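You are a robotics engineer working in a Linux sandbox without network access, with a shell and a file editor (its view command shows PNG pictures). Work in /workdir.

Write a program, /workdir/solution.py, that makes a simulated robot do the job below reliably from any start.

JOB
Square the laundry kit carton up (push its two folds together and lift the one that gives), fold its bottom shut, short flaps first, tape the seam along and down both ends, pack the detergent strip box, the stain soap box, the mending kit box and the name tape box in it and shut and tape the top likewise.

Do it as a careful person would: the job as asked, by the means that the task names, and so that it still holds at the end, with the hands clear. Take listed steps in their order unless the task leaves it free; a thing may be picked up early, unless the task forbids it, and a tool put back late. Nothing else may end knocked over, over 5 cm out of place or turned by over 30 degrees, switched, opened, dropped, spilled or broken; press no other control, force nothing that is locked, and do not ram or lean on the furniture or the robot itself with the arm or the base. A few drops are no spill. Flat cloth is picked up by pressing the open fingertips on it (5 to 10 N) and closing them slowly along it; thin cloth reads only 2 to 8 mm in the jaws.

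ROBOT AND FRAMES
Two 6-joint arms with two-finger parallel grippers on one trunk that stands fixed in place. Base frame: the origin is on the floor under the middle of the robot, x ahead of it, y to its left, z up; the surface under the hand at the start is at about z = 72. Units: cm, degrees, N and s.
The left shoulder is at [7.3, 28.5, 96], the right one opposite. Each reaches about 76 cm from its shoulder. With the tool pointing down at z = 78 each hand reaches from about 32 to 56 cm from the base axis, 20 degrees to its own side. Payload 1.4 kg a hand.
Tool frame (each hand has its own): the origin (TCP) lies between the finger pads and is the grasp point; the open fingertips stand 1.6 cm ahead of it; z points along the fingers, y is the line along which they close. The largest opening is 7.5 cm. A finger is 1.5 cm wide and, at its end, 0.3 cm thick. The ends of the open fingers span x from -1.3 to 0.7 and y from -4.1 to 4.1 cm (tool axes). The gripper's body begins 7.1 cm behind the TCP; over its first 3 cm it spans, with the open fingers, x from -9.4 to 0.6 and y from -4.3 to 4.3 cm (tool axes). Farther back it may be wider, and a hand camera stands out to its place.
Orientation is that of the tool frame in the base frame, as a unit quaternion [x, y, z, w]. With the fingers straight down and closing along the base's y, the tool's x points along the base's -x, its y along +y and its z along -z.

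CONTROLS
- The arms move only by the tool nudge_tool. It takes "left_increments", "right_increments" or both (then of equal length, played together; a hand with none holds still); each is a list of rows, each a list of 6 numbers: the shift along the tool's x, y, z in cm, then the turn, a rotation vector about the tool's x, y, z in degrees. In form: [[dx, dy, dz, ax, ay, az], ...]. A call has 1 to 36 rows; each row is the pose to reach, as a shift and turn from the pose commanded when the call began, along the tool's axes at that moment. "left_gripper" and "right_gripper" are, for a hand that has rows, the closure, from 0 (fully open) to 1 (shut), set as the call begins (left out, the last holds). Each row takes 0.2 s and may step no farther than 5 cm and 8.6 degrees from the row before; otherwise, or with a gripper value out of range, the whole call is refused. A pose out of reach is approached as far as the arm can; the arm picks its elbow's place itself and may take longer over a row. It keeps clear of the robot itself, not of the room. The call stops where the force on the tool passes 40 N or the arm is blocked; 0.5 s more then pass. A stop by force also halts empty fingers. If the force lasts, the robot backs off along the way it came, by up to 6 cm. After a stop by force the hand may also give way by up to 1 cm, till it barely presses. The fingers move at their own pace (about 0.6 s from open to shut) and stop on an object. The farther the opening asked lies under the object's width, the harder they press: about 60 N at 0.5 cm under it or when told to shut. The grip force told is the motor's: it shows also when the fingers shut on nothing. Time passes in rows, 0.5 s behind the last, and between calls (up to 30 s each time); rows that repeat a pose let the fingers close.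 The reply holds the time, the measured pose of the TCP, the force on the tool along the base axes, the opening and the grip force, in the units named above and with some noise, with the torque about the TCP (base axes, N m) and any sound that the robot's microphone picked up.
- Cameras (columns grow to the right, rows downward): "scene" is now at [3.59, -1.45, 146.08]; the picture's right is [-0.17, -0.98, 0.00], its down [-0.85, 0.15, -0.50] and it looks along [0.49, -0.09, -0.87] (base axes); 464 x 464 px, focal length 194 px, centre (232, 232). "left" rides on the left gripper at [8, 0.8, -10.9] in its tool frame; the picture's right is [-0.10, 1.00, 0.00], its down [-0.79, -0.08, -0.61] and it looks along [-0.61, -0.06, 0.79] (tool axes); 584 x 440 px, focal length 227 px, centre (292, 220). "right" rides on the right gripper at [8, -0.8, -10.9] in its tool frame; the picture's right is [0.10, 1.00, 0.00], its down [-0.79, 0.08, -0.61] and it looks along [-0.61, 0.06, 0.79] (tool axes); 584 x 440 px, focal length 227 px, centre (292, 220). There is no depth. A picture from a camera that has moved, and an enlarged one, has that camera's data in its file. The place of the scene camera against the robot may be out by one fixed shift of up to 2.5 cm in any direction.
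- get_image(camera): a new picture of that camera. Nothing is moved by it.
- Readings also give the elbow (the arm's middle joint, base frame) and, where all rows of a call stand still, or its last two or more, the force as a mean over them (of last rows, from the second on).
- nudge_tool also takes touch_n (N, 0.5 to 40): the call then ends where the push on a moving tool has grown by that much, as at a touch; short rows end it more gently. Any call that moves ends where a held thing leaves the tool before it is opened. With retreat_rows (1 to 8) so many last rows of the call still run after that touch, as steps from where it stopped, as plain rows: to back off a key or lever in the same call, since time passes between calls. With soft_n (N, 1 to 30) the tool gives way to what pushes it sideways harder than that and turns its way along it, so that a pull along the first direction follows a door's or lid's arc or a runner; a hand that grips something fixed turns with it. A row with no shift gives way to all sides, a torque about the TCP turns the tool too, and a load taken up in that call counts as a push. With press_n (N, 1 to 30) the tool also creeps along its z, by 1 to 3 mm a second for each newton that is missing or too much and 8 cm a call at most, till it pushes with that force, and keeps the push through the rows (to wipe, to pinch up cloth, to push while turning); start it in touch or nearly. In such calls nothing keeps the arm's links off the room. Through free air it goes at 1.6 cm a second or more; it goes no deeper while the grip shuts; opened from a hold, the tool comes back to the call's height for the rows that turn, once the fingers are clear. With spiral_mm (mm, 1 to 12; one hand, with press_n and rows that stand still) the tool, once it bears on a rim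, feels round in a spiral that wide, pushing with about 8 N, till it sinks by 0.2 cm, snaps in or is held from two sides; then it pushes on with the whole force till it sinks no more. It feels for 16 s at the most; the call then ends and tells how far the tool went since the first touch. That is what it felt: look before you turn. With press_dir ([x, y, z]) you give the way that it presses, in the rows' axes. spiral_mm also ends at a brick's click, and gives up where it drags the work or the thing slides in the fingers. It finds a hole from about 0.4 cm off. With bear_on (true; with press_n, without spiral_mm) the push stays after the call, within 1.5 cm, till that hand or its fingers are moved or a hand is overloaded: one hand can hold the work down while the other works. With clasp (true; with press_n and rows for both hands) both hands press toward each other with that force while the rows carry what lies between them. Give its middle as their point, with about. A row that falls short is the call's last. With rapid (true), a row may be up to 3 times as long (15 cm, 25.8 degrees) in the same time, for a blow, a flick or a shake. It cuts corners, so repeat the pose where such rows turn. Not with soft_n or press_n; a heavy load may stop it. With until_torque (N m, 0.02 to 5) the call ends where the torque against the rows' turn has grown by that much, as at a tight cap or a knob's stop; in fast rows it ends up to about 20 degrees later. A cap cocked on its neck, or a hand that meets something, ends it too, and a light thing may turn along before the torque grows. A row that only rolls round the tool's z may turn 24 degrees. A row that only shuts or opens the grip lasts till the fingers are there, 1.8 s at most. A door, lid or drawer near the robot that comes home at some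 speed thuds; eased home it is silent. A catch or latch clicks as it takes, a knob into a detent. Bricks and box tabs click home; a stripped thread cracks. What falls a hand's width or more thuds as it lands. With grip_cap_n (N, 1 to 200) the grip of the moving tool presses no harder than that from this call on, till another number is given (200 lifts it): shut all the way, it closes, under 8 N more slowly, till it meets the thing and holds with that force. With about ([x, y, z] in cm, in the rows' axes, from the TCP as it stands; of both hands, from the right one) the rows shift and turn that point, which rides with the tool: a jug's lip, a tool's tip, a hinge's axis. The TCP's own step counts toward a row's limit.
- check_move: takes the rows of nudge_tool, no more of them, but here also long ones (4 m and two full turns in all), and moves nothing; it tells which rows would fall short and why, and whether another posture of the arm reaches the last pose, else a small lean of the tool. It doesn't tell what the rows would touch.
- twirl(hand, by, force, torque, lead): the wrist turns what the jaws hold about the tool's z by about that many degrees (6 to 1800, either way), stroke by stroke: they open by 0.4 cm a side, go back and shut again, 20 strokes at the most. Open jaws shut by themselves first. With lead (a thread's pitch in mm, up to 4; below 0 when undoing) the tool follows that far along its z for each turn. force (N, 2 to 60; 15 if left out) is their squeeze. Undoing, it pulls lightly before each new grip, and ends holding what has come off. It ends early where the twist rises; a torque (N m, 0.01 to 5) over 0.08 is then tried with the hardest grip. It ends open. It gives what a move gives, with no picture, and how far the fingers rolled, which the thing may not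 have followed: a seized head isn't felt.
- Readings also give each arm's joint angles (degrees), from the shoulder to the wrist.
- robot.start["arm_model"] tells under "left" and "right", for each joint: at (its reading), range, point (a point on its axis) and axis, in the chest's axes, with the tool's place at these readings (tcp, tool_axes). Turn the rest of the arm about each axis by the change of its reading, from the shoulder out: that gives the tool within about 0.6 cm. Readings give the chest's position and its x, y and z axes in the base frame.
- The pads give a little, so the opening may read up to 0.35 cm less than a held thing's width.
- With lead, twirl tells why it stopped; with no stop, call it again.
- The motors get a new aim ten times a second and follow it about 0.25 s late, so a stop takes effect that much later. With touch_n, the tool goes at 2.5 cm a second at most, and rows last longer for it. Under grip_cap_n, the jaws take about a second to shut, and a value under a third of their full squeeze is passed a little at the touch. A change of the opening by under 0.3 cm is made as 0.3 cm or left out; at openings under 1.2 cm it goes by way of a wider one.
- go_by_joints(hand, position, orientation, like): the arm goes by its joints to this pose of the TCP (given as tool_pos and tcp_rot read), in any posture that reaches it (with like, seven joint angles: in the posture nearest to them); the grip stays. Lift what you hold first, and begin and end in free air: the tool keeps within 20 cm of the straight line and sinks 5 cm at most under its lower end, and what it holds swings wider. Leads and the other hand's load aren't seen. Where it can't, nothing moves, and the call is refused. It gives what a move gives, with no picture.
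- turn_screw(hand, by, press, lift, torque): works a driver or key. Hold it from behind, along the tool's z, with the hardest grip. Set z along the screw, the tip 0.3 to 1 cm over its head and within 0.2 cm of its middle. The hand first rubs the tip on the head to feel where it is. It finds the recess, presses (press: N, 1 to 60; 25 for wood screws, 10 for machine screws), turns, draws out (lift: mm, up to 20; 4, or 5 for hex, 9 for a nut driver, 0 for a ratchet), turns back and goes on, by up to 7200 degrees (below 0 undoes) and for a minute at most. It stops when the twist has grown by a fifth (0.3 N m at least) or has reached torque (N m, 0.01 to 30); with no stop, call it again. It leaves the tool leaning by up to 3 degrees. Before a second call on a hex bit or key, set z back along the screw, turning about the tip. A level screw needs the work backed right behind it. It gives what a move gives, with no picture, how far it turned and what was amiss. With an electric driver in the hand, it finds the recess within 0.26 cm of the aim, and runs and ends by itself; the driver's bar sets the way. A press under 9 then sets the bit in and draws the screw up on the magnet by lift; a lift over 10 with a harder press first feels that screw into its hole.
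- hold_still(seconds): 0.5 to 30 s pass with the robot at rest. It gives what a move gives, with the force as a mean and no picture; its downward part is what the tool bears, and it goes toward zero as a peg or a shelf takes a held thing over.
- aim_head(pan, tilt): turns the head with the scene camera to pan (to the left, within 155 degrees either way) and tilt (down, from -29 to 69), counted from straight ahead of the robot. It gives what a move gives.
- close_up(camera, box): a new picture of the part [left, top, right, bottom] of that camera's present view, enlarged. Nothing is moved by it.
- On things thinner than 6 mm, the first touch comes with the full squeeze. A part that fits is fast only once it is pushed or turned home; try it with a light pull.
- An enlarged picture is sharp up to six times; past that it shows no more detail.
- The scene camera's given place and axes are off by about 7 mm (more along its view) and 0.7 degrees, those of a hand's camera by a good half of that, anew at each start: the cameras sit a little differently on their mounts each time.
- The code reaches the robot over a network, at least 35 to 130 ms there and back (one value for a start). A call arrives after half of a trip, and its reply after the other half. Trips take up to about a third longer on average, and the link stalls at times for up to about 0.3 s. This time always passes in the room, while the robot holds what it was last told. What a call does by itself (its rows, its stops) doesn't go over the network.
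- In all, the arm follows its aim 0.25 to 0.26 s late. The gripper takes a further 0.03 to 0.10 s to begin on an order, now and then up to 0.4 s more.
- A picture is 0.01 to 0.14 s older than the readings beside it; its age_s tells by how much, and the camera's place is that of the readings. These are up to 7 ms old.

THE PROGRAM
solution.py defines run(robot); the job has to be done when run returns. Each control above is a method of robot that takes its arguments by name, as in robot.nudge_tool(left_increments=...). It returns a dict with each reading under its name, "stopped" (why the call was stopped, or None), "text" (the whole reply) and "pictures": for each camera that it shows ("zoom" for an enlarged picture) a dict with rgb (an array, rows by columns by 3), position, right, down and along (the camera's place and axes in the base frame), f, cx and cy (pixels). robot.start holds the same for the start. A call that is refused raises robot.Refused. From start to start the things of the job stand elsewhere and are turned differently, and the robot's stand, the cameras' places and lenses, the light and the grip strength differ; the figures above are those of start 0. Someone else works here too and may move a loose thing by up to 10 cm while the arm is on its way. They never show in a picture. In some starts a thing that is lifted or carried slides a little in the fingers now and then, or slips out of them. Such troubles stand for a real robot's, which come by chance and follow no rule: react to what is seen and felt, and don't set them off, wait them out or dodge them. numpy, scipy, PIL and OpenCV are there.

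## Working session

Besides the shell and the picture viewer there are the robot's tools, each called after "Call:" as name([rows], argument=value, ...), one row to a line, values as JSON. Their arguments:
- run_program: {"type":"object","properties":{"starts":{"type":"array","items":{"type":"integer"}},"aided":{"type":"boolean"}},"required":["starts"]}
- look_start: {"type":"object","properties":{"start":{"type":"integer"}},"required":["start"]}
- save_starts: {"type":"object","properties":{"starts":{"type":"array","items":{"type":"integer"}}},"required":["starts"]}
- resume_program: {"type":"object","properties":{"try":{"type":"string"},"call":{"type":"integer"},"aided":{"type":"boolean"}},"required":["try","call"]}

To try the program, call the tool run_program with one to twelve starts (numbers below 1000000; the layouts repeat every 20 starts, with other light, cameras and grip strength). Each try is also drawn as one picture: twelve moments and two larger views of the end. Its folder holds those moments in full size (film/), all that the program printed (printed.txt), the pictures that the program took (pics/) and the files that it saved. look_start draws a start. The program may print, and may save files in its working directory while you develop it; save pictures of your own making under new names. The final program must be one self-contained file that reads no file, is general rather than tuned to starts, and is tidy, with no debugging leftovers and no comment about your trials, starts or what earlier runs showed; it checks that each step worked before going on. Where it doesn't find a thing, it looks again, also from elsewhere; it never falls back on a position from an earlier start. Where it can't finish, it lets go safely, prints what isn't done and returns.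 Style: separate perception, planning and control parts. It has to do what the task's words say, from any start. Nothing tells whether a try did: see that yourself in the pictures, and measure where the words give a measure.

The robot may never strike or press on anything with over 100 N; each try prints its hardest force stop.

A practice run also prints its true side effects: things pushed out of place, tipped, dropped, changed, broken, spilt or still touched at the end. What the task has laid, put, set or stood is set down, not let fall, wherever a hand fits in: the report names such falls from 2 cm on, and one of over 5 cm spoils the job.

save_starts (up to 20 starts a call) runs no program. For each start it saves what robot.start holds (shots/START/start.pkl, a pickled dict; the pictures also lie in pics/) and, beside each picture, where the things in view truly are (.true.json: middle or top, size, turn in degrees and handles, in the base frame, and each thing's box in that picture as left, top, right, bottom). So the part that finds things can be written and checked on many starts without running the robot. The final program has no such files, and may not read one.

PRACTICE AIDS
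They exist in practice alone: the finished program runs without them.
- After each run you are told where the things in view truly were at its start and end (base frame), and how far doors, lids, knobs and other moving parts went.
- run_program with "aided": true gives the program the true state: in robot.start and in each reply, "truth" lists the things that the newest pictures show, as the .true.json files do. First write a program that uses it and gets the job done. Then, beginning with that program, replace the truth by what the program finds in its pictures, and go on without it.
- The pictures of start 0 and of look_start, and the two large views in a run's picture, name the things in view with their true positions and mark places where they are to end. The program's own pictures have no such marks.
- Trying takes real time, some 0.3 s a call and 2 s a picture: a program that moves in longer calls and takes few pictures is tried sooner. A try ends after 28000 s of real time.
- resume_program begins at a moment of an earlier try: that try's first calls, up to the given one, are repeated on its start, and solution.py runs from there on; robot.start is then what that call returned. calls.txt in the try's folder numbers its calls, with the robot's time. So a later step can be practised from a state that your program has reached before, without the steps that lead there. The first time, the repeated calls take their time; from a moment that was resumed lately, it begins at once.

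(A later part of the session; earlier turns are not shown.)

Call:
run_program(starts=[20,29,30,36], aided=true)

```text
start 20: the program ran to its end; ended at 439 s after 229 calls; force stops 1, the hardest at 42 N; side effects: none; picture: runs/134_start20/film.png
truly, at the start (base frame, cm): laundry kit carton middle [34.5, -21.4, 73.1], turned -137.0 degrees; detergent strip box middle [51.0, -18.0, 74.3], turned -47.0 degrees; laundry kit carton inside top [31.5, -18.1, 80.7], turned -137.0 degrees; stain soap box middle [59.0, -6.1, 74.4], turned 102.0 degrees; mending kit box middle [43.9, -6.5, 74.0], turned 53.0 degrees; name tape box middle [51.1, 6.4, 74.1], turned 61.0 degrees; laundry kit carton left bottom flap middle [31.3, -12.8, 73.7], turned to 0.0 degrees (shut 90.0, open 0.0); laundry kit carton front bottom flap middle [28.4, -14.9, 73.1], turned to 0.0 degrees (shut 90.0, open 0.0); laundry kit carton back wall middle [23.6, -31.6, 74.0], turned to 178.0 degrees (shut 90.0, open 0.0); black work board middle [29.0, -27.9, 72.4], turned -137.0 degrees; laundry kit carton back top flap middle [29.7, -38.1, 74.0], turned to 0.0 degrees (shut 90.0, open 0.0); laundry kit carton back bottom flap middle [17.5, -25.2, 74.0], turned to 0.0 degrees (shut 90.0, open 0.0); laundry kit carton left wall middle [37.1, -19.0, 73.7], turned to 2.0 degrees (shut 90.0, open 0.0); laundry kit carton front top flap middle [40.6, -27.8, 73.1], turned to 0.0 degrees (shut 90.0, open 0.0); laundry kit carton left top flap middle [42.9, -25.1, 73.7], turned to 0.0 degrees (shut 90.0, open 0.0); carton leaflet middle [55.5, -48.4, 85.3], turned -142.0 degrees
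truly, at the end (base frame, cm): laundry kit carton middle [35.1, -27.2, 73.1], turned -126.0 degrees; detergent strip box middle [52.3, -17.2, 75.6], turned -46.0 degrees; laundry kit carton inside top [31.5, -24.6, 80.7], turned -126.0 degrees; stain soap box middle [59.0, -6.1, 74.4], turned 102.0 degrees; mending kit box middle [42.7, 1.3, 74.0], turned 154.0 degrees; name tape box middle [51.1, 6.4, 74.1], turned 61.0 degrees; laundry kit carton back wall middle [26.3, -39.4, 74.0], turned to 178.0 degrees (shut 90.0, open 0.0); laundry kit carton back top flap middle [33.5, -44.6, 74.0], turned to 0.4 degrees (shut 90.0, open 0.0); laundry kit carton back bottom flap middle [19.1, -34.2, 74.0], turned to 0.5 degrees (shut 90.0, open 0.0); red tape gun middle [5.2, -50.8, 75.8], turned -47.0 degrees; black work board middle [29.0, -27.9, 72.4], turned -137.0 degrees; laundry kit carton left bottom flap middle [30.3, -19.4, 73.7], turned to 0.4 degrees (shut 90.0, open 0.0); laundry kit carton front bottom flap middle [27.9, -22.0, 73.1], turned to -0.0 degrees (shut 90.0, open 0.0); laundry kit carton front top flap middle [42.3, -32.4, 73.1], turned to 0.0 degrees (shut 90.0, open 0.0); laundry kit carton left wall middle [37.2, -24.4, 73.7], turned to 2.0 degrees (shut 90.0, open 0.0); laundry kit carton left top flap middle [44.1, -29.4, 73.7], turned to 0.0 degrees (shut 90.0, open 0.0)
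truly, parts that move: laundry kit carton left bottom flap turns from 90 (shut) to 0 (open) degrees: 0 at the start, 0 to 0.4 on the way, 0.4 at the end; laundry kit carton front bottom flap turns from 90 (shut) to 0 (open) degrees: 0 at the start, 0 to 0 on the way, -0 at the end; laundry kit carton back wall turns from 90 (shut) to 0 (open) degrees: 178 at the start, 178 to 178 on the way, 178 at the end; laundry kit carton back top flap turns from 90 (shut) to 0 (open) degrees: 0 at the start, 0 to 0.4 on the way, 0.4 at the end; laundry kit carton back bottom flap turns from 90 (shut) to 0 (open) degrees: 0 at the start, 0 to 0.5 on the way, 0.5 at the end; laundry kit carton left wall turns from 90 (shut) to 0 (open) degrees: 2 at the start, 2 to 2 on the way, 2 at the end; laundry kit carton front top flap turns from 90 (shut) to 0 (open) degrees: 0 at the start, 0 to 0 on the way, 0 at the end; laundry kit carton left top flap turns from 90 (shut) to 0 (open) degrees: 0 at the start, 0 to 0 on the way, 0 at the end
#228 433s square | 29,-34/52 2,0,0,0,0 
Stopped: the carton cannot be pushed within reach. Not done: square the carton up; stand it on its top flaps; fold the bottom shut; tape the bottom; t

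start 29: the program ran to its end; ended at 461 s after 199 calls; force stops 0; side effects: none; picture: runs/134_start29/film.png
truly, at the start (base frame, cm): detergent strip box middle [61.3, -19.2, 74.3], turned -7.0 degrees; laundry kit carton inside top [32.6, -18.3, 80.7], turned -135.0 degrees; stain soap box middle [55.6, 2.4, 74.4], turned -75.0 degrees; mending kit box middle [40.7, -3.8, 74.0], turned 131.0 degrees; name tape box middle [45.0, 4.0, 74.1], turned -138.0 degrees; laundry kit carton back wall middle [25.2, -32.1, 74.0], turned to 178.0 degrees (shut 90.0, open 0.0); black work board middle [30.5, -28.2, 72.4], turned -135.0 degrees; laundry kit carton left bottom flap middle [32.3, -13.0, 73.7], turned to 0.0 degrees (shut 90.0, open 0.0); laundry kit carton back bottom flap middle [18.9, -25.8, 74.0], turned to 0.0 degrees (shut 90.0, open 0.0); laundry kit carton back top flap middle [31.5, -38.3, 74.0], turned to 0.0 degrees (shut 90.0, open 0.0); laundry kit carton left wall middle [38.3, -19.0, 73.7], turned to 2.0 degrees (shut 90.0, open 0.0); laundry kit carton front bottom flap middle [29.5, -15.2, 73.1], turned to 0.0 degrees (shut 90.0, open 0.0); laundry kit carton front top flap middle [42.1, -27.7, 73.1], turned to 0.0 degrees (shut 90.0, open 0.0); laundry kit carton left top flap middle [44.3, -25.0, 73.7], turned to 0.0 degrees (shut 90.0, open 0.0); carton leaflet middle [50.9, -55.4, 85.3], turned -144.0 degrees; red tape gun middle [7.5, -51.8, 75.8], turned -45.0 degrees
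truly, at the end (base frame, cm): laundry kit carton middle [31.8, -33.3, 73.1], turned -123.0 degrees; detergent strip box middle [61.3, -19.2, 74.3], turned -7.0 degrees; laundry kit carton inside top [28.0, -30.9, 80.7], turned -123.0 degrees; stain soap box middle [55.6, 2.4, 74.4], turned -75.0 degrees; mending kit box middle [60.5, -8.2, 74.0], turned -1.0 degrees; name tape box middle [45.0, 4.0, 74.1], turned -138.0 degrees; laundry kit carton left bottom flap middle [26.5, -25.7, 74.2], turned to -0.9 degrees (shut 90.0, open 0.0); laundry kit carton front bottom flap middle [24.3, -28.5, 73.1], turned to 0.6 degrees (shut 90.0, open 0.0); laundry kit carton left wall middle [33.7, -30.3, 74.2], turned to 5.3 degrees (shut 90.0, open 0.0); laundry kit carton back bottom flap middle [16.2, -41.1, 74.9], turned to -0.0 degrees (shut 90.0, open 0.0); black work board middle [30.5, -28.2, 72.4], turned -135.0 degrees; laundry kit carton back wall middle [23.7, -45.9, 74.9], turned to 174.7 degrees (shut 90.0, open 0.0); laundry kit carton left top flap middle [40.8, -34.9, 74.2], turned to -0.1 degrees (shut 90.0, open 0.0); laundry kit carton front top flap middle [39.2, -38.1, 73.1], turned to 0.4 degrees (shut 90.0, open 0.0); laundry kit carton back top flap middle [31.2, -50.7, 74.9], turned to -1.3 degrees (shut 90.0, open 0.0); red tape gun middle [5.6, -53.6, 75.8], turned -45.0 degrees
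truly, parts that move: laundry kit carton back wall turns from 90 (shut) to 0 (open) degrees: 178 at the start, 165.6 to 178 on the way, 174.7 at the end; laundry kit carton left bottom flap turns from 90 (shut) to 0 (open) degrees: 0 at the start, -1 to 0.4 on the way, -0.9 at the end; laundry kit carton back bottom flap turns from 90 (shut) to 0 (open) degrees: 0 at the start, 0 to 0.5 on the way, -0 at the end; laundry kit carton back top flap turns from 90 (shut) to 0 (open) degrees: 0 at the start, -1.6 to 0.1 on the way, -1.3 at the end; laundry kit carton left wall turns from 90 (shut) to 0 (open) degrees: 2 at the start, 2 to 14.4 on the way, 5.3 at the end; laundry kit carton front bottom flap turns from 90 (shut) to 0 (open) degrees: 0 at the start, 0 to 0.8 on the way, 0.6 at the end; laundry kit carton front top flap turns from 90 (shut) to 0 (open) degrees: 0 at the start, 0 to 0.5 on the way, 0.4 at the end; laundry kit carton left top flap turns from 90 (shut) to 0 (open) degrees: 0 at the start, -0.1 to 0 on the way, -0.1 at the end
#198 453s square Lw=5 | 29,-40/58 5,0,0,0,0 
Stopped: the carton cannot be pushed within reach. Not done: square the carton up; stand it on its top flaps; fold the bottom shut; tape the bottom; t

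start 30: the program ran to its end; ended at 907 s after 402 calls; force stops 0; side effects: none; picture: runs/134_start30/film.png
truly, at the start (base frame, cm): detergent strip box middle [59.0, -16.4, 74.3], turned 22.0 degrees; laundry kit carton inside top [32.9, -17.1, 80.7], turned -134.0 degrees; stain soap box middle [67.4, -7.0, 74.4], turned 148.0 degrees; mending kit box middle [48.9, -1.2, 74.0], turned -131.0 degrees; name tape box middle [44.9, 5.5, 74.1], turned -137.0 degrees; laundry kit carton back top flap middle [32.1, -37.1, 74.0], turned to 0.0 degrees (shut 90.0, open 0.0); laundry kit carton front top flap middle [42.5, -26.3, 73.1], turned to 0.0 degrees (shut 90.0, open 0.0); laundry kit carton left top flap middle [44.7, -23.5, 73.7], turned to 0.0 degrees (shut 90.0, open 0.0); black work board middle [30.9, -27.0, 72.4], turned -134.0 degrees; laundry kit carton back wall middle [25.7, -30.9, 74.0], turned to 178.0 degrees (shut 90.0, open 0.0); laundry kit carton left wall middle [38.5, -17.6, 73.7], turned to 2.0 degrees (shut 90.0, open 0.0); laundry kit carton left bottom flap middle [32.4, -11.7, 73.7], turned to 0.0 degrees (shut 90.0, open 0.0); laundry kit carton front bottom flap middle [29.7, -14.0, 73.1], turned to 0.0 degrees (shut 90.0, open 0.0); laundry kit carton back bottom flap middle [19.3, -24.8, 74.0], turned to 0.0 degrees (shut 90.0, open 0.0); carton leaflet middle [62.2, -46.7, 85.3], turned -133.0 degrees; red tape gun middle [8.2, -50.9, 75.8], turned -44.0 degrees
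truly, at the end (base frame, cm): laundry kit carton middle [34.4, -16.7, 78.1], turned -105.0 degrees; detergent strip box middle [59.1, -16.5, 74.3], turned 22.0 degrees; laundry kit carton inside top [27.0, -14.8, 73.7], turned -105.0 degrees; stain soap box middle [67.4, -7.0, 74.4], turned 148.0 degrees; mending kit box middle [48.9, -1.2, 74.0], turned -131.0 degrees; name tape box middle [44.9, 5.4, 74.1], turned -137.0 degrees; laundry kit carton right top flap middle [24.3, -25.4, 86.6], turned to 1.3 degrees (shut 90.0, open 0.0); laundry kit carton left top flap middle [29.9, -3.8, 86.6], turned to 0.0 degrees (shut 90.0, open 0.0); laundry kit carton front top flap middle [34.4, -16.7, 87.0], turned to 1.2 degrees (shut 90.0, open 0.0); laundry kit carton right wall middle [24.2, -25.4, 78.1], turned to 91.4 degrees (shut 90.0, open 0.0); laundry kit carton back top flap middle [19.7, -12.5, 87.0], turned to 0.9 degrees (shut 90.0, open 0.0); laundry kit carton right bottom flap middle [25.3, -21.8, 74.0], turned to 98.2 degrees (shut 90.0, open 0.0); laundry kit carton left wall middle [29.9, -3.8, 78.1], turned to 91.4 degrees (shut 90.0, open 0.0); laundry kit carton back wall middle [19.7, -12.5, 78.1], turned to 88.6 degrees (shut 90.0, open 0.0); black work board middle [31.0, -27.0, 72.4], turned -134.0 degrees; red tape gun middle [24.4, -47.3, 75.8], turned 44.0 degrees
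truly, parts that move: laundry kit carton back top flap turns from 90 (shut) to 0 (open) degrees: 0 at the start, 0 to 2.2 on the way, 0.9 at the end; laundry kit carton front top flap turns from 90 (shut) to 0 (open) degrees: 0 at the start, -0.2 to 2.1 on the way, 1.2 at the end; laundry kit carton left top flap turns from 90 (shut) to 0 (open) degrees: 0 at the start, 0 to 0 on the way, 0 at the end; laundry kit carton back wall turns from 90 (shut) to 0 (open) degrees: 178 at the start, 45.7 to 178 on the way, 88.6 at the end; laundry kit carton left wall turns from 90 (shut) to 0 (open) degrees: 2 at the start, 2 to 134.3 on the way, 91.4 at the end; laundry kit carton left bottom flap turns from 90 (shut) to 0 (open) degrees: 0 at the start, 0 to 155.4 on the way, 93.5 at the end; laundry kit carton front bottom flap turns from 90 (shut) to 0 (open) degrees: 0 at the start, -37.8 to 90.7 on the way, 90.6 at the end; laundry kit carton back bottom flap turns from 90 (shut) to 0 (open) degrees: 0 at the start, -38 to 90.5 on the way, 90.4 at the end
  pair -99.0 ((0, 38, 0, 0.6), (30, 28, 30, 0.6))
Stopped: the hands cannot shift the carton. Not done: pack the four boxes; fold the top shut; tape the top; put the tape gun back.

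start 36: the program ran to its end; ended at 1769 s after 897 calls; force stops 1, the hardest at 48 N; side effects: none; picture: runs/134_start36/film.png
truly, at the start (base frame, cm): laundry kit carton middle [38.6, -5.7, 73.1], turned -73.0 degrees; detergent strip box middle [50.6, 13.1, 74.3], turned -179.0 degrees; laundry kit carton inside top [34.3, -6.9, 80.7], turned -73.0 degrees; stain soap box middle [44.6, 23.1, 74.4], turned 128.0 degrees; mending kit box middle [30.4, 25.0, 74.0], turned 115.0 degrees; name tape box middle [29.9, 12.9, 74.1], turned -91.0 degrees; laundry kit carton left bottom flap middle [29.5, -4.7, 73.7], turned to 0.0 degrees (shut 90.0, open 0.0); laundry kit carton front bottom flap middle [30.1, -8.2, 73.1], turned to 0.0 degrees (shut 90.0, open 0.0); laundry kit carton left wall middle [37.6, -2.3, 73.7], turned to 2.0 degrees (shut 90.0, open 0.0); black work board middle [36.7, -17.0, 72.4], turned -88.0 degrees; laundry kit carton back bottom flap middle [34.4, -22.6, 74.0], turned to 0.0 degrees (shut 90.0, open 0.0); laundry kit carton left top flap middle [45.7, 0.2, 73.7], turned to 0.0 degrees (shut 90.0, open 0.0); laundry kit carton back wall middle [42.9, -20.0, 74.0], turned to 178.0 degrees (shut 90.0, open 0.0); laundry kit carton front top flap middle [47.1, -3.1, 73.1], turned to 0.0 degrees (shut 90.0, open 0.0); laundry kit carton right bottom flap middle [35.8, -25.8, 73.3], turned to -0.0 degrees (shut 90.0, open 0.0); laundry kit carton back top flap middle [51.4, -17.5, 74.0], turned to 0.0 degrees (shut 90.0, open 0.0)
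truly, at the end (base frame, cm): laundry kit carton middle [30.5, -12.7, 78.1], turned 121.0 degrees; laundry kit carton right top flap middle [33.3, -2.1, 82.8], turned to 90.0 degrees (shut 90.0, open 0.0); laundry kit carton front top flap middle [33.8, -10.8, 83.2], turned to 90.3 degrees (shut 90.0, open 0.0); laundry kit carton right wall middle [31.2, 1.1, 78.1], turned to 87.4 degrees (shut 90.0, open 0.0); laundry kit carton back top flap middle [40.1, -6.3, 83.2], turned to 90.3 degrees (shut 90.0, open 0.0); laundry kit carton left top flap middle [40.6, -15.0, 82.4], turned to 96.9 degrees (shut 90.0, open 0.0); laundry kit carton front bottom flap middle [33.8, -10.8, 73.1], turned to 90.0 degrees (shut 90.0, open 0.0); laundry kit carton back wall middle [43.3, -4.3, 78.1], turned to 92.6 degrees (shut 90.0, open 0.0); laundry kit carton left wall middle [42.6, -18.1, 78.1], turned to 87.4 degrees (shut 90.0, open 0.0); black work board middle [36.8, -17.1, 72.4], turned -88.0 degrees
truly, parts that move: laundry kit carton left bottom flap turns from 90 (shut) to 0 (open) degrees: 0 at the start, 0 to 165.2 on the way, 97.2 at the end; laundry kit carton front bottom flap turns from 90 (shut) to 0 (open) degrees: 0 at the start, -36.5 to 90.6 on the way, 90 at the end; laundry kit carton left wall turns from 90 (shut) to 0 (open) degrees: 2 at the start, 2 to 134.8 on the way, 87.4 at the end; laundry kit carton back bottom flap turns from 90 (shut) to 0 (open) degrees: 0 at the start, -35.2 to 90.7 on the way, 90 at the end; laundry kit carton left top flap turns from 90 (shut) to 0 (open) degrees: 0 at the start, -60.8 to 160.5 on the way, 96.9 at the end; laundry kit carton back wall turns from 90 (shut) to 0 (open) degrees: 178 at the start, 45.2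 to 178 on the way, 92.6 at the end; laundry kit carton front top flap turns from 90 (shut) to 0 (open) degrees: 0 at the start, -39.7 to 90.5 on the way, 90.3 at the end; laundry kit carton right bottom flap turns from 90 (shut) to 0 (open) degrees: -0 at the start, -0 to 164 on the way, 89.7 at the end
  width 2.17 [ 0. -0.  2.]
#897 1768s finish 37,-8,78/-58 | 37,-8/-59 90,90,90,90,90
```

```bash
cd /workdir; for s in 20 29 30; do echo == $s; cut -c1-190 runs/134_start$s/log.txt | head -70; done
```

```text
== 20
#25 60s begin | 28,-27/41 2,0,0,0,0 
  relay mendi left 2.9 (0, -1.3, 30, 8) [ 42.   0. -30.]
  relay deter right 1.5 (0, 0, 36, -16) [ 57. -19.  30.]
  confirm detergent strip box 0.7 0.79 [0.7 0. ] 2
the detergent strip box was not gripped; trying again
  relay deter right 1.5 (0, 0, 18, -16) [ 55. -20.  30.]
the detergent strip box was not gripped; trying again
  fit deterg 0.38 2 0
  topple right 3.4 (1, 0, 15) {1: 0.0, -1: np.float64(1.6335708158796756)}
  fit deterg 0.43 2 2
  fit deterg 0.39 2 0
  topple right 3.4 (1, 0, 15) {1: 0.0, -1: np.float64(1.5899119102365695)}
#88 174s clear_ | 27,-28/39 2,0,0,0,0 
  shove carto right 2.9 [ 0.  12.8  0. ] 6.5 [ 89.  45. 180.] 12.1 6.4
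  stroke [ 0.3  0.2 -0.3] [ 1.  0. -2.]
[-0.1 -0.1 -0.1] [ 2.  0. -1.]
  bring [ 4.8 -0.7  0. ] -1 (np.float64(-114.25), (0, 10, 13), (-25, 15))
  shove carto right 4.0 [18.6 10.7  0. ] 4.5 [29. 10. 29.] 6.5 2.7
  stroke [ 0.  -0.  -0.8] [-0. -0.  3.]
[-0.2 -0.2 -0. ] [ 0.  0. -0.]
  bring [ 5.7 -3.   0. ] 9 (np.float64(-0.631332660016086), (0, 30, 22), (-25, -7))
  folds -0.6 (0, 30, 22) (-25, -7)
#135 L p=41.2,-20.3,73.3 c=40.2,-20.6,73.1 F=1,2,4 R p=15.8,-50.2,72.4 c=15.8,-50.2,72.4 F=-0,-3,5 Lw=2  STOP ow 2: the arm would meet the robot's body; short by 0.4 cm and q=[50. 70. 54. 22
#137 L p=41.1,-20.3,73.4 c=38.2,-22.3,73.9 F=2,2,3 R p=15.8,-50.2,72.4 c=15.8,-50.2,72.4 F=-2,-3,6 Lw=2  STOP ow 1: the arm would meet the robot's body; short by 0.8 cm and q=[50. 70. 54. 21
  push 10 0.0 [2. 2. 3.] [-2. -3.  6.]
  shove carto right 2.0 [-18.6  -7.1   0. ] 2.5 [-100.   22.  -55.] 2.2 1.6
  stroke [-0.1  0.  -0.8] [-1.  1.  4.]
#154 R p=20.8,-55.6,72.7 c=20.8,-55.6,72.7 F=-1,0,5 Lw=2  STOP in row 4 (right hand): the force on the tool passed its limit 
[-3.8 -2.1 -0.6] [-1.  0.  5.]
  bring [ 5.3 -3.1  0. ] 8 (np.float64(-0.7318021928367148), (0, 30, 22), (-25, -7))
  folds -0.7 (0, 30, 22) (-25, -7)
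#176 L p=41.6,-19.3,73.3 c=40.0,-20.5,73.2 F=2,2,3 R p=15.4,-49.9,72.4 c=15.4,-49.9,72.4 F=-1,-2,5 Lw=2  STOP ow 1: the arm would meet the robot's body; short by 0.4 cm and q=[49. 70. 55. 22
#178 L p=41.3,-19.6,73.3 c=38.0,-22.1,73.9 F=0,1,0 R p=15.4,-49.9,72.4 c=15.4,-49.9,72.4 F=0,-1,6 Lw=2  STOP ow 1: the arm would meet the robot's body; short by 0.8 cm and q=[49. 69. 56. 22.
  push 10 -0.08 [0. 1. 0.] [ 0. -1.  6.]
  shove carto right 3.5 [-18.6  -5.4   0. ] 2.5 [ 34.  10. -56.] 2.1 1.7
  stroke [-0.  -0.  -0.8] [0. 1. 2.]
[-0.1 -0.  -0.2] [ 0. -1. -0.]
  bring [ 5.1 -2.6  0. ] 11 (np.float64(-0.585629112144268), (0, 30, 22), (-25, -7))
  folds -0.6 (0, 30, 22) (-25, -7)
#217 L p=41.1,-18.6,73.3 c=39.7,-19.5,73.1 F=1,5,6 R p=16.2,-50.0,72.3 c=16.2,-50.0,72.3 F=-1,-3,5 Lw=2  STOP ow 2: the arm would meet the robot's body; short by 0.4 cm and q=[49. 66. 62. 18
#219 L p=40.6,-19.0,73.3 c=37.8,-21.3,73.9 F=2,2,4 R p=16.2,-50.0,72.3 c=16.2,-50.0,72.3 F=-1,-2,3 Lw=2  STOP ow 1: the arm would meet the robot's body; short by 0.8 cm and q=[49. 66. 62. 18
  push 10 -0.05 [2. 2. 4.] [-1. -2.  3.]
#228 433s square | 29,-34/52 2,0,0,0,0 
Stopped: the carton cannot be pushed within reach. Not done: square the carton up; stand it on its top flaps; fold the bottom shut; tape the bottom; turn the carton over; pack the four boxes
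== 29
  fit tape g 0.5 11 (0, 0, 1)
#26 64s begin | 31,-27/45 2,0,0,0,0 
  relay mendi right 1.4 (180, 0, 36, 0) [62. -8.  0.]
  confirm mending kit box 0.7 0.82 [0.8 0. ] 2
#42 106s clear_ | 31,-27/45 2,0,0,0,0 
  shove carto right 2.6 [-5.2 12.8  0. ] 6.5 [ 80.  34. 180.] 11.2 2.4
#45 R p=20.5,-22.1,77.9 c=20.5,-22.1,77.9 F=0,0,-1 Lw=2  STOP row 16: the arm would meet the robot's body; short by 0.8 cm a q=[ 26.  30. 124.  55.  77. -57.]
  stroke [ 0.   0.1 -0.2] [1. 1. 0.]
[-0.1 -0.1  0.1] [0. 2. 1.]
  bring [4. 2. 0.] 14 (np.float64(2.3145948983048887), (0, 20, 22), (-25, 0))
  folds 2.3 (0, 20, 22) (-25, 0)
  push 10 0.06 [7. 6. 4.] [ -5. -11.  -0.]
  push 10 0.06 [8. 7. 4.] [ -6. -11.  -0.]
  push 2 -0.2 [ 2.  1. 10.] [-1. -2.  2.]
  push 27 -0.03 [12. 25. 10.] [-14. -26.   1.]
  push 27 -0.03 [14. 25. 11.] [-13. -22.   3.]
!! limit left [20. 62. 40. 62. 54.  1.]
  shove carto left 4.0 [ 7.8 12.8  0. ] 2.5 [ -68.   34. -113.] 3.5 1.7
  stroke [0.2 0.2 0.5] [ 2. -2.  2.]
[-0.2  0.   0.4] [-2.  4.  6.]
  bring [ 5.7 -0.8  0. ] 11 (np.float64(0.7988790331920865), (0, 30, 22), (0, 0))
  shove carto right 3.7 [-18.6   0.   -0. ] 2.5 [ 45.  10. -45.] 2.6 1.5
  stroke [-0.3 -0.2 -0.7] [1. 0. 3.]
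[ 0.   0.3 -0. ] [-0.  1. -0.]
  bring [5.3 1.  0. ] 11 (np.float64(2.0241566624810146), (0, 30, 22), (-25, 0))
  folds 2.0 (0, 30, 22) (-25, 0)
  push 10 0.06 [ 7. 11.  5.] [-6. -9.  1.]
  push 10 0.05 [ 5. 10.  5.] [-6. -7. -0.]
  push 2 -0.32 [ 1.  3. 11.] [-3. -1.  1.]
  push 29 -0.1 [17. 26. 14.] [-17. -23.   2.]
  push 29 -0.1 [18. 27. 14.] [-14. -21.   4.]
  folds 1.8 (0, 30, 22) (25, 0)
  push 10 0.05 [ 4. 11.  3.] [-4. -8. -0.]
  push 10 0.05 [ 4. 11.  3.] [-4. -9.  1.]
  push 2 -0.19 [1. 3. 9.] [-1. -2. -0.]
  push 25 0.15 [17. 20.  8.] [-12. -21.   1.]
  push 25 0.14 [16. 20.  7.] [-11. -20.   4.]
#198 453s square Lw=5 | 29,-40/58 5,0,0,0,0 
Stopped: the carton cannot be pushed within reach. Not done: square the carton up; stand it on its top flaps; fold the bottom shut; tape the bottom; turn the carton over; pack the four boxes
== 30
#25 56s begin | 31,-26/45 2,0,0,0,0 
  shove carto right 3.9 [-18.6 -10.7   0. ] 6.5 [ 49.  10. -41.] 12.1 6.4
  stroke [ 0.  -0.  -0.8] [1. 0. 2.]
[-0.2 -0.  -0.1] [-0.  0. -1.]
  bring [-2.7  2.6  0. ] 19 (np.float64(-0.20638543391888642), (0, 10, 13), (-25, -7))
  shove carto right 2.6 [-2.6 12.8  0. ] 4.5 [ 83.  45. 180.] 7.2 1.0
  stroke [0.1 0.1 0.2] [-0. -0. -0.]
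[-0.3  0.1  0.5] [-0.  2.  4.]
  bring [0.1 3.7 0. ] 24 (np.float64(2.3346187189739167), (0, 10, 13), (-25, 0))
  folds 2.3 (0, 10, 13) (-25, 0)
  push 10 0.08 [4. 9. 2.] [ -3. -10.  -0.]
  push 10 0.02 [ 0. 10.  2.] [-3. -6. -2.]
  push 2 -0.15 [1. 0. 9.] [-1. -2. -0.]
  push 27 0.1 [10. 24.  7.] [ -7. -22.   0.]
  push 27 0.07 [ 9. 25.  8.] [ -6. -20.   3.]
#93 214s square 35,-18,81/67 | 36,-19/66 90,0,0,0,0 
  stand right 0.6 [ 3. 50. -1. 44.] [-90.  35. -17.] 1.2
#112 260s stand 34,-16,86/6 Bb=-12 Lw=88 | 35,-17/6 92,0,0,0,0 
  pinch 5.0 5.3 15.9
  shorts [ 4. -2.  2.] [-5.  2.  3.] -4.8 None
#191 449s <lambd 34,-17,86/-10 Bb=53 Fb=54 Lb=94 Lw=91 Rb=100 | 35,-18/-11 90,90,51,90,53 
  tape 35 -17 -58 3.3 [ 27. -45.  43.]
  gun (0, 0, 1) [ 11. -53. -44.] 2.8 24 [ 27. -45.  43.] [0 0 1]
  confirm tape gun 0.75 0.87 [0.7 2. ] 2
  width 2.87 [-4.  1. 13.]
  fit tape g 0.44 2 (0, 0, -1)
  fit tape g 0.46 2 (0.375, -0.927, 0)
  fit tape g 0.48 2 (0.115, 0.993, 0)
  fit tape g 0.39 4 (0, 0, -1)
  fit tape g 0.37 4 (0.375, -0.927, 0)
  fit tape g 0.43 4 (0.115, 0.993, 0)
  pinch 5.0 4.0 16.2
  pinch 7.0 5.7 16.1
  hold [-1. -0. 10.]
[-0.  1. 17.]
  fit tape g 0.44 2 (0, 0, -1)
  fit tape g 0.44 2 (0.375, -0.927, 0)
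  fit tape g 0.47 2 (0.115, 0.993, 0)
  fit tape g 0.38 4 (0, 0, -1)
  fit tape g 0.38 4 (0.375, -0.927, 0)
  fit tape g 0.43 4 (0.115, 0.993, 0)
  confirm tape gun 0.67 0.69 [0.5 1. ] 3
  width 2.18 [ 0.  1. -1.]
  edge -1.8 [11.81 -0.99] ['rip']
  edge -1.2 [11.45 -0.62] ['rip']
  edge -0.7 [11.14 -0.23] ['rip']
  edge -0.1 [10.05  0.08] ['rip']
  lid [ 3.03 -0.06] ['rip', 'rip, rip, rip']
  taped 9 9
#276 649s tape_e 34,-17,86/-51 Bb=90 Fb=91 | 34,-17/-53 90,90,90,90,90 rip snap
  pinch 5.0 5.1 23.5
  pinch 5.0 6.0 16.0
  hold [-6.  8. 19.]
[-6.  9. 20.]
  confirm tape gun 0.68 0.71 [0.5 3. ] 3
  width 2.18 [-1.  1. -0.]
  edge -1.8 [12.54 -0.95] ['rip']
  edge -1.2 [12.2  -0.57] ['rip']
  edge -0.7 [11.76 -0.1 ] ['rip']
  edge -0.1 [10.49  0.12] ['rip']
  lid [ 3.83 -0.04] ['rip', 'rip, rip, rip']
  taped 9 9
#352 803s tape_e 35,-18,86/-56 | 35,-18/-58 90,90,90,90,90 rip snap
  pinch 5.0 3.9 22.8
  pinch 7.1 5.2 22.7
  pair 0.7 ((0, 55, 40, 0.6), (-90, 45, 0, 0.6))
  tip {-557: np.float64(1.3), -377: np.float64(0.7)}
  pinch 9.0 8.3 23.1
  tip {-560: np.float64(1.9)}
  pinch 9.0 8.0 22.6
```

```bash
cd /workdir; cut -c1-190 runs/134_start30/log.txt | tail -n +70; cat lib/h_turn.py
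```

```text
  pinch 9.0 8.0 22.6
#401 901s <lambd 27,-15,78/75 | 28,-15/74 90,0,0,0,0 
  fill right 30 -26 -32.9056619102319
  pair -1.3 ((-60, 50, -30, 0.3), (0, 28, -30, 0.3))
  pair -99.0 ((0, 38, 0, 0.6), (-30, 50, 0, 0.6))
  pair -1.5 ((60, 28, -30, 0.9), (0, 28, -30, 0.6))
  pair -99.0 ((0, 38, 0, 0.6), (0, 50, 30, 0.3))
  pair -1.1 ((-30, 50, 0, 0.6), (0, 28, 0, 0.9))
  pair -99.0 ((0, 38, 0, 0.6), (30, 28, 30, 0.6))
Stopped: the hands cannot shift the carton. Not done: pack the four boxes; fold the top shut; tape the top; put the tape gun back.


class Pinch:
    """One of two fingertips that carry the carton between them.

    `stages` lists the carton's motion so far and the hand's turn (a rotation vector), which it follows in part.
    The wall rises `height` above the fingertip, and the hand comes and goes `clear` cm out from it."""

    def __init__(self, arm, point, normal, stages, height, clear):
        self.arm, self.point, self.normal, self.stages, self.height, self.clear = arm, point, normal, stages, height, clear
        self.toward = heading(-stages[len(stages) // 2][0][:3, :3] @ normal)
        self.azimuth = heading(point - [*arm.kin.base, 0])

    def pose(self, yaw, lean, veer, share, stage=0, out=0.0, up=0.0, force=0.0):
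        motion, turn = self.stages[stage]
        normal = motion[:3, :3] @ self.normal
        R = spun(share * turn * Z) @ spun(turn * (1, 1, 0)) @ leant(self.azimuth + yaw, lean, self.toward + veer)
        T = tip_at(R, apply(motion, self.point) + normal * (bulge(R, -normal, self.height) + out) + up * Z)
        return self.arm.kin.straining(T, -force * normal) if force else T

    def task(self, leans, veers, shares):
        options, last = [], len(self.stages) - 1
        for cost, choice in variants((0, 30, -30, 60, -60, 90, -90), leans, veers, shares):
            off = [apply(self.pose(*choice, k), TIP) - apply(self.stages[k][0], self.point) for k in (0, last)]
            options.append((0.5 * cost + 2.5 * max(0.0, np.linalg.norm(off, axis=1).max() - 0.9), choice))
        return options, lambda *c: [self.pose(*c, 0, self.clear, 5), *(self.pose(*c, k, 0, 0, 7) for k in range(0, last + 1, 2)),
                                    self.pose(*c, last, self.clear, 5)]


HANGING = 35.0  # the tube's tilt when it hangs from a hinge of its roof


class Turning(Squaring):
    """Moving the carton about, standing it up and turning it over."""

    def clearance(self, carton, but=()):
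        """How far a carton would be from the other things, the platform and from overhanging the board."""
        T, half = carton.bounds()
        grid = np.array(list(itertools.product(np.linspace(-1, 1, 7), np.linspace(-1, 1, 7), (-0.95, -0.3, 0.4, 1))))
        balls = np.column_stack([apply(T, grid * half), np.zeros(len(grid))])
        over = np.abs(apply(inv(self.board.foot), balls[:, :3])[:, 0]).max() - 16.5
        return min(5.0 - over, *(obstacle.distance(balls) for obstacle in [PLATFORM, *self.obstacles([self.carton, *but])]))

    def spinning_room(self, place, but=()):
        return min(self.clearance(Carton(*place, yaw, 'stilts'), but) for yaw in range(0, 180, 30))

    def strain(self, place):
        """The cost of working at a place: for being off the best one, and far from the left shoulder."""
        return 0.12 * np.linalg.norm((place - WORK_PLACE) * (2, 1)) + 0.6 * max(0.0, math.dist(place, self.left.kin.base) - 53)

    def place_merit(self, place, but=()):
        return min(self.spinning_room(place, but), 3.0) - self.strain(place)

    def work_place(self, but=()):
        """Where the carton is worked on: within reach of both arms, with room to spin it."""
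        places = apply(self.board.foot, [[x, y, 0] for x in np.arange(-6, 3.1, 1.5) for y in np.arange(-10, 12.6, 2.5)])[:, :2]
        return max(sorted(places, key=self.strain)[:40], key=lambda place: self.place_merit(place, but))

    def leftward(self, point):
        """The direction in which two hands best face each other across a point."""
        return unit(unit([*(self.left.kin.base - point[:2]), 0]) - unit([*(self.right.kin.base - point[:2]), 0]))

    def plan_carry(self, points, stages, height, *options):
        """The room left, and both hands' pinches with their choices, for taking two opposite points through stages."""
        normal = unit(points[0] - points[1])
        way = 1 if (stages[len(stages) // 2][0][:3, :3] @ normal) @ self.leftward(points.mean(0)) > 0 else -1
        flare = max(0.0, *(-self.carton[name] for name in Carton.UPPER))
        pinches = [Pinch(arm, point, sign * normal, stages, height, 3 + 0.7 * FLAP * sin(flare))
                   for arm, point, sign in zip(self.arms.values(), points[::way], (way, -way))]
        left, *choices = self.rank_both(*(pinch.task(*options) for pinch in pinches), but=[self.carton])
        return left, pinches, choices

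    def carry(self, pinches, choices, squeeze):
        """Close two fingertips on the carton, take it through their stages and let go."""
        def poses(*where):
            return [pinch.pose(*choice, *where) for pinch, choice in zip(pinches, choices)]

        last, clear = len(pinches[0].stages) - 1, pinches[0].clear
        self.go_both(*poses(0, clear, 5), 0.0)
        self.confirm(self.carton)
        self.move(*poses(0, clear - 0.5), speed=10)
        self.servo(*poses(0, 0.8), tries=1, speed=6)
        asked = squeeze
        for attempt in range(4):
            self.move(*poses(0, 0, 0, asked), speed=4, hold=3)
            felt = np.mean([pinch.arm.force @ pinch.normal for pinch in pinches])
            print('  pinch', round(asked, 1), round(felt, 1), round(np.linalg.norm(self.left.tip - self.right.tip), 1))
            if felt > 0.8 * squeeze or attempt == 3 or self.carton.limp:
                break
            asked += min(squeeze - felt + 1, 0.55 * squeeze)
        ways = zip(*(poses(k, 0, 0, asked) for k in range(1, last + 1)))
        if self.move(*map(list, ways), speed=6, spin=22, hold=2):
            away = unit(self.left.tip - self.right.tip)
            self.move(*([shifted(arm.pose, 3 * arm.way * away + up * Z) for up in (0, 5)] for arm in self.arms.values()), speed=8)
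        else:
            self.move(*poses(last, clear - 1.5), speed=4)
            self.move(*poses(last, clear, 5), speed=12)

    def plan_shift(self, start, goal):
        """The best plan for carrying the standing carton from start to goal."""
        turn, plans = goal['yaw'] - start['yaw'], []
        stages = [(level(*(start.foot[:2, 3] * (1 - s) + goal.foot[:2, 3] * s), start['yaw'] + turn * s, BOARD_Z + up) @ inv(start.foot),
                   Z * turn * (s - 0.5)) for s, up in zip((0, 0.02, 0.25, 0.5, 0.75, 0.98, 1), (0, 0.7, 0.7, 0.7, 0.7, 0.7, 0))]
        rise = start.bounds()[1][2] * 2 - start.rim
        skew = start.limp * (np.clip(0.6 - 0.025 * turn, 0, 1.5) - 7.5 * cos(start['spread']))  # this diagonal keeps the walls square
        for axis in (0, 1):
            normal = start.foot[:3, axis]
            if abs(stages[3][0][:3, :3] @ normal @ self.leftward(goal.foot[:3, 3])) > 0.45:
                points = start.foot[:3, 3] + (start.rim - 3) * Z + np.outer((1, -1), normal * HALF[axis] + skew * start.foot[:3, 1 - axis])
                plans.append(self.plan_carry(points, stages, 3 + rise, (38, 28, 50), (0, 30, -30), (0.6, 0.9, 0.3)))
        return max(plans, key=lambda plan: plan[0], default=(-99, None, None))

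    def shift_to(self, x, y, yaw, within=(2.5, 9.0)):
        """Carry the standing carton to a place, stage by stage; True if it had to be moved.

        `yaw` less the present one is the whole turn."""
        for tries in range(7):
            start = self.carton
            turn = yaw - start['yaw']
            if math.dist((x, y), (start['x'], start['y'])) < within[0] and abs(turn) < within[1]:
                return tries > 0
            whole = 1 / math.ceil(max(abs(turn), 1) / 100)
            for share in (whole, 0.7 * whole, 0.45 * whole):
                step = start.changed(x=x, y=y, yaw=start['yaw'] + share * turn, spread=90)
                left, pinches, choices = self.plan_shift(start, step)
                if left > 0:
                    break
            else:
                raise Failed('the hands cannot shift the carton')
            self.carry(pinches, choices, 5.0 if self.packets else 9.0)
            self.find_carton(step, 5, 20)
        raise Upset('the carton does not get to its place')

    def plan_tipping(self, toward, place, turn, pinch, reach, height, roll=56.0):
        """A plan for tipping the carton toward a heading so that it ends at a place, turned a little.

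        It tips about the foot edge `reach` ahead of its middle; `pinch` is how far ahead of that middle and how high
        the short walls are held, and `height` how high its middle stands."""
        start = level(self.carton['x'], self.carton['y'], toward, BOARD_Z)
        edge, middle, stages = np.array([reach, 0, 0]), np.array([0, 0, height]), []
        down = level(*place, toward + turn, BOARD_Z) @ pose(p=[-height, 0, 0])
        landing = apply(down, rot(Y, roll) @ (middle - edge))
        for angle, s, up in ((0, 0, 0), (0.15 * roll, 0.1, 0.6), (0.4 * roll, 0.3, 1), (0.7 * roll, 0.6, 1), (roll, 1, 1),
                             (roll, 1, -0.2), (0.7 * roll + 27, 1, -0.3), (0.35 * roll + 58, 1, -0.3), (90, 1, -0.1)):
            R = rot(Z, toward + turn * s) @ rot(Y, angle)
            foot = down[:3, 3] if s == 1 else apply(start, middle) * (1 - s) + landing * s - R @ (middle - edge)
            motion = pose(R, [*foot[:2], BOARD_Z + up]) @ pose(p=-edge) @ inv(start)
            stages.append((motion, R[:, 1] * (min(angle, roll) - roll / 2) + Z * turn * (s - 0.5)))
        points = apply(start, [[pinch[0], side * HALF[0], pinch[1]] for side in (1, -1)])
        return self.plan_carry(points, stages, 12, (55, 45, 65, 35), (0, 20, -20, 40, -40), (0.6,))

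    def turn_over(self, place):
        """Tip the carton from its stilts onto a long wall, and on to its shut end."""
        lower, upper = dict.fromkeys(Carton.LOWER, 90), dict.fromkeys(Carton.UPPER, 90)
        for _ in range(4):
            if self.carton.stance == 'upright':
                return
            if self.carton.stance == 'stilts':
                self.shift_to(*place, self.carton['yaw'] + wrapped(heading(self.leftward(place)) - self.carton['yaw'], 180), (5, 15))
                ways, tipping = (self.carton['yaw'] - 90, self.carton['yaw'] + 90), ((-5, 14), HALF[1], WALL + FLAP)
            else:
                ways, tipping = (self.carton['yaw'] - 90,), ((-3.3, 8), WALL + PLY, HALF[1])
            turn = np.clip(wrapped(heading(self.leftward(place)) - self.carton['yaw'], 180), -20, 20)
            plans = {toward: self.plan_tipping(toward, place, turn, *tipping) for toward in ways}
            toward = max(plans, key=lambda toward: plans[toward][0])
            print('  tip', {round(k): round(v[0], 1) for k, v in plans.items()})
            if plans[toward][0] < -0.5:
                raise Failed('the hands cannot tip the carton')
            self.carry(*plans[toward][1:], 9.0)
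            yaw = toward + turn + 90
            stances = [Carton(*place, yaw, 'lying', **upper), Carton(*place, yaw, 'upright', **lower), Carton(*place, yaw, 'stilts', **upper)]
            self.find_carton(stances.pop(self.carton.stance == 'lying'), 9, 20, stances)
        if self.carton.stance != 'upright':
            raise Upset('the carton has not turned over')

    def raising(self, place, toward):
        """The poses of the lying tube's middle as it is lifted by its near end, swung round and pivoted upright."""
        lying, reach = self.carton, WALL + FLAP

        def tilted(edge, yaw, tilt, up=0.0):
            return level(*edge, yaw, BOARD_Z + up) @ pose(rot(Y, tilt)) @ pose(p=[-reach, 0, HALF[1]])

        yaw, edge = lying['yaw'] - 90, place - HALF[1] * rot(Z, toward)[:2, 0]
        start = tilted(lying.foot[:2, 3] + reach * rot(Z, yaw)[:2, 0], yaw, 0)
        hanging, stages = tilted(edge, toward, HANGING, 1.5), [start]
        for s, tilt, up in ((0, 16, 0), (0, HANGING, 1.5), (0.33, HANGING, 1.5), (0.67, HANGING, 1.5)):
            T = tilted((0, 0), yaw + wrapped(toward - yaw) * s, tilt, up)
            T[:2, 3] = start[:2, 3] * (1 - s) + hanging[:2, 3] * s
            stages.append(T)
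        return stages + [hanging] + [tilted(edge, toward, tilt) for tilt in np.linspace(HANGING, 90, 7)]

    def stand_up(self, place):
        """Take the lying tube by the roof's near flap, let it hang, and pivot it upright on its far end."""
        lying, plans = self.carton, []
        aims = [(toward, *(place + share * (lying.foot[:2, 3] - place) + (ahead, 0))) for share, ahead in ((0, 0), (0.8, 0), (0.8, 3))
                for toward in (-80, -72, -90, 70, 80)]
        stages = {aim: self.raising(np.array(aim[1:]), aim[0]) for aim in aims}
        hull = np.array(list(itertools.product(np.linspace(-1, 1, 9), np.linspace(-1, 1, 5), (-1, 1)))) * [WALL + FLAP, *HALF]
        hulls = {aim: np.column_stack([np.vstack([apply(T, hull) for T in way]), np.zeros(len(way) * len(hull))]) for aim, way in stages.items()}
        free = {aim: min(obstacle.distance(balls[len(hull):]) for obstacle in [PLATFORM, *self.obstacles([lying])]) for aim, balls in hulls.items()}
        costs = {aim: max(0.0, 2 - free[aim]) + 0.1 * (i % 5) + 1.0 * (i > 4) for i, aim in enumerate(aims)}

        def way(along, veer, roll, bend, aim):
            z, y = rot(Z, veer) @ X, Z * roll
            grip = pose(np.column_stack([np.cross(y, z), y, z]), [-WALL - FLAP + 2.4, along, HALF[1] - PLY])
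            start, bends = stages[aim][0], [bend, bend - 6] + [24] * 5 + [22, 20, 17, 14, 11, 8]
            bent = start @ shifted(turned(grip, Y, bend, grip[:3, 3]), 0.8 * Z)
            held = [T @ turned(grip, Y, angle, [-WALL, 0, HALF[1]]) for T, angle in zip(stages[aim], bends)]
            return [shifted(bent, -3.2 * start[:3, 0] + 3.5 * Z), shifted(bent, -2.3 * start[:3, 0]), bent, *held, shifted(held[-1], 4 * Z)]

        for side, arm in self.arms.items():
            options = variants(np.array([3, 0, 5.5, -3]) * arm.way, np.array([35, 50, 20, 62, 0]) * -arm.way, (1, -1), (30, 37, 44))
            options = [(0.5 * cost + 0.03 * choice[3] + costs[aim], (*choice, aim)) for cost, choice in options for aim in sorted(aims, key=costs.get)[:8]]
            plans.append((*self.ranked(side, options, way, 5.0, but=[lying])[0][:3], side))
        _, left, choice, side = max(plans, key=lambda plan: plan[0])
        print('  stand', side, round(left, 1), np.array(choice[:4]), np.round(choice[4]), round(free[choice[4]], 1))
        if left < -1.5:
            raise Failed('no hand can stand the carton up')
        arm, poses = self.arms[side], way(*choice)
        self.make_way(self.other(side).side, np.vstack([*arm.kin.balls(arm.kin.solve(np.array(poses)), OPEN), hulls[choice[4]][::3]]))
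        self.go(side, poses[0], 5.0)
        self.confirm(lying)
        self.reach(**{side: poses[1:3]}, speed=8)
        self.move(**{side: poses[3]}, speed=3, grip={side: 0.0}, hold=2)
        self.move(**{side: poses[4:9]}, speed=8, spin=25, hold=3)
        self.move(**{side: shifted(poses[9], -2.5 * Z)}, speed=1.5, touch_n=4)
        low = np.clip(arm.aim[2, 3] - poses[9][2, 3], -2.5, 1.0) - 0.15
        self.move(**{side: [shifted(T, low * Z * k) for T, k in zip(poses[10:-1], (1, 1, 0.9, 0.7, 0.4, 0))]}, speed=5)
        self.move(**{side: shifted(arm.aim, -2 * Z)}, speed=2, touch_n=4)
        self.move(**{side: arm.aim}, grip={side: 4.0}, hold=3)
        self.move(**{side: shifted(arm.aim, 7 * Z)}, speed=10)
        toward, x, y = choice[4]
        self.find_carton(Carton(x, y, toward - 90, 'stilts'), 9, 20, [lying, lying.changed(x=x, y=y, yaw=toward + 90)])
        if self.carton.stance == 'lying':
            raise Upset('the carton has fallen back')
```

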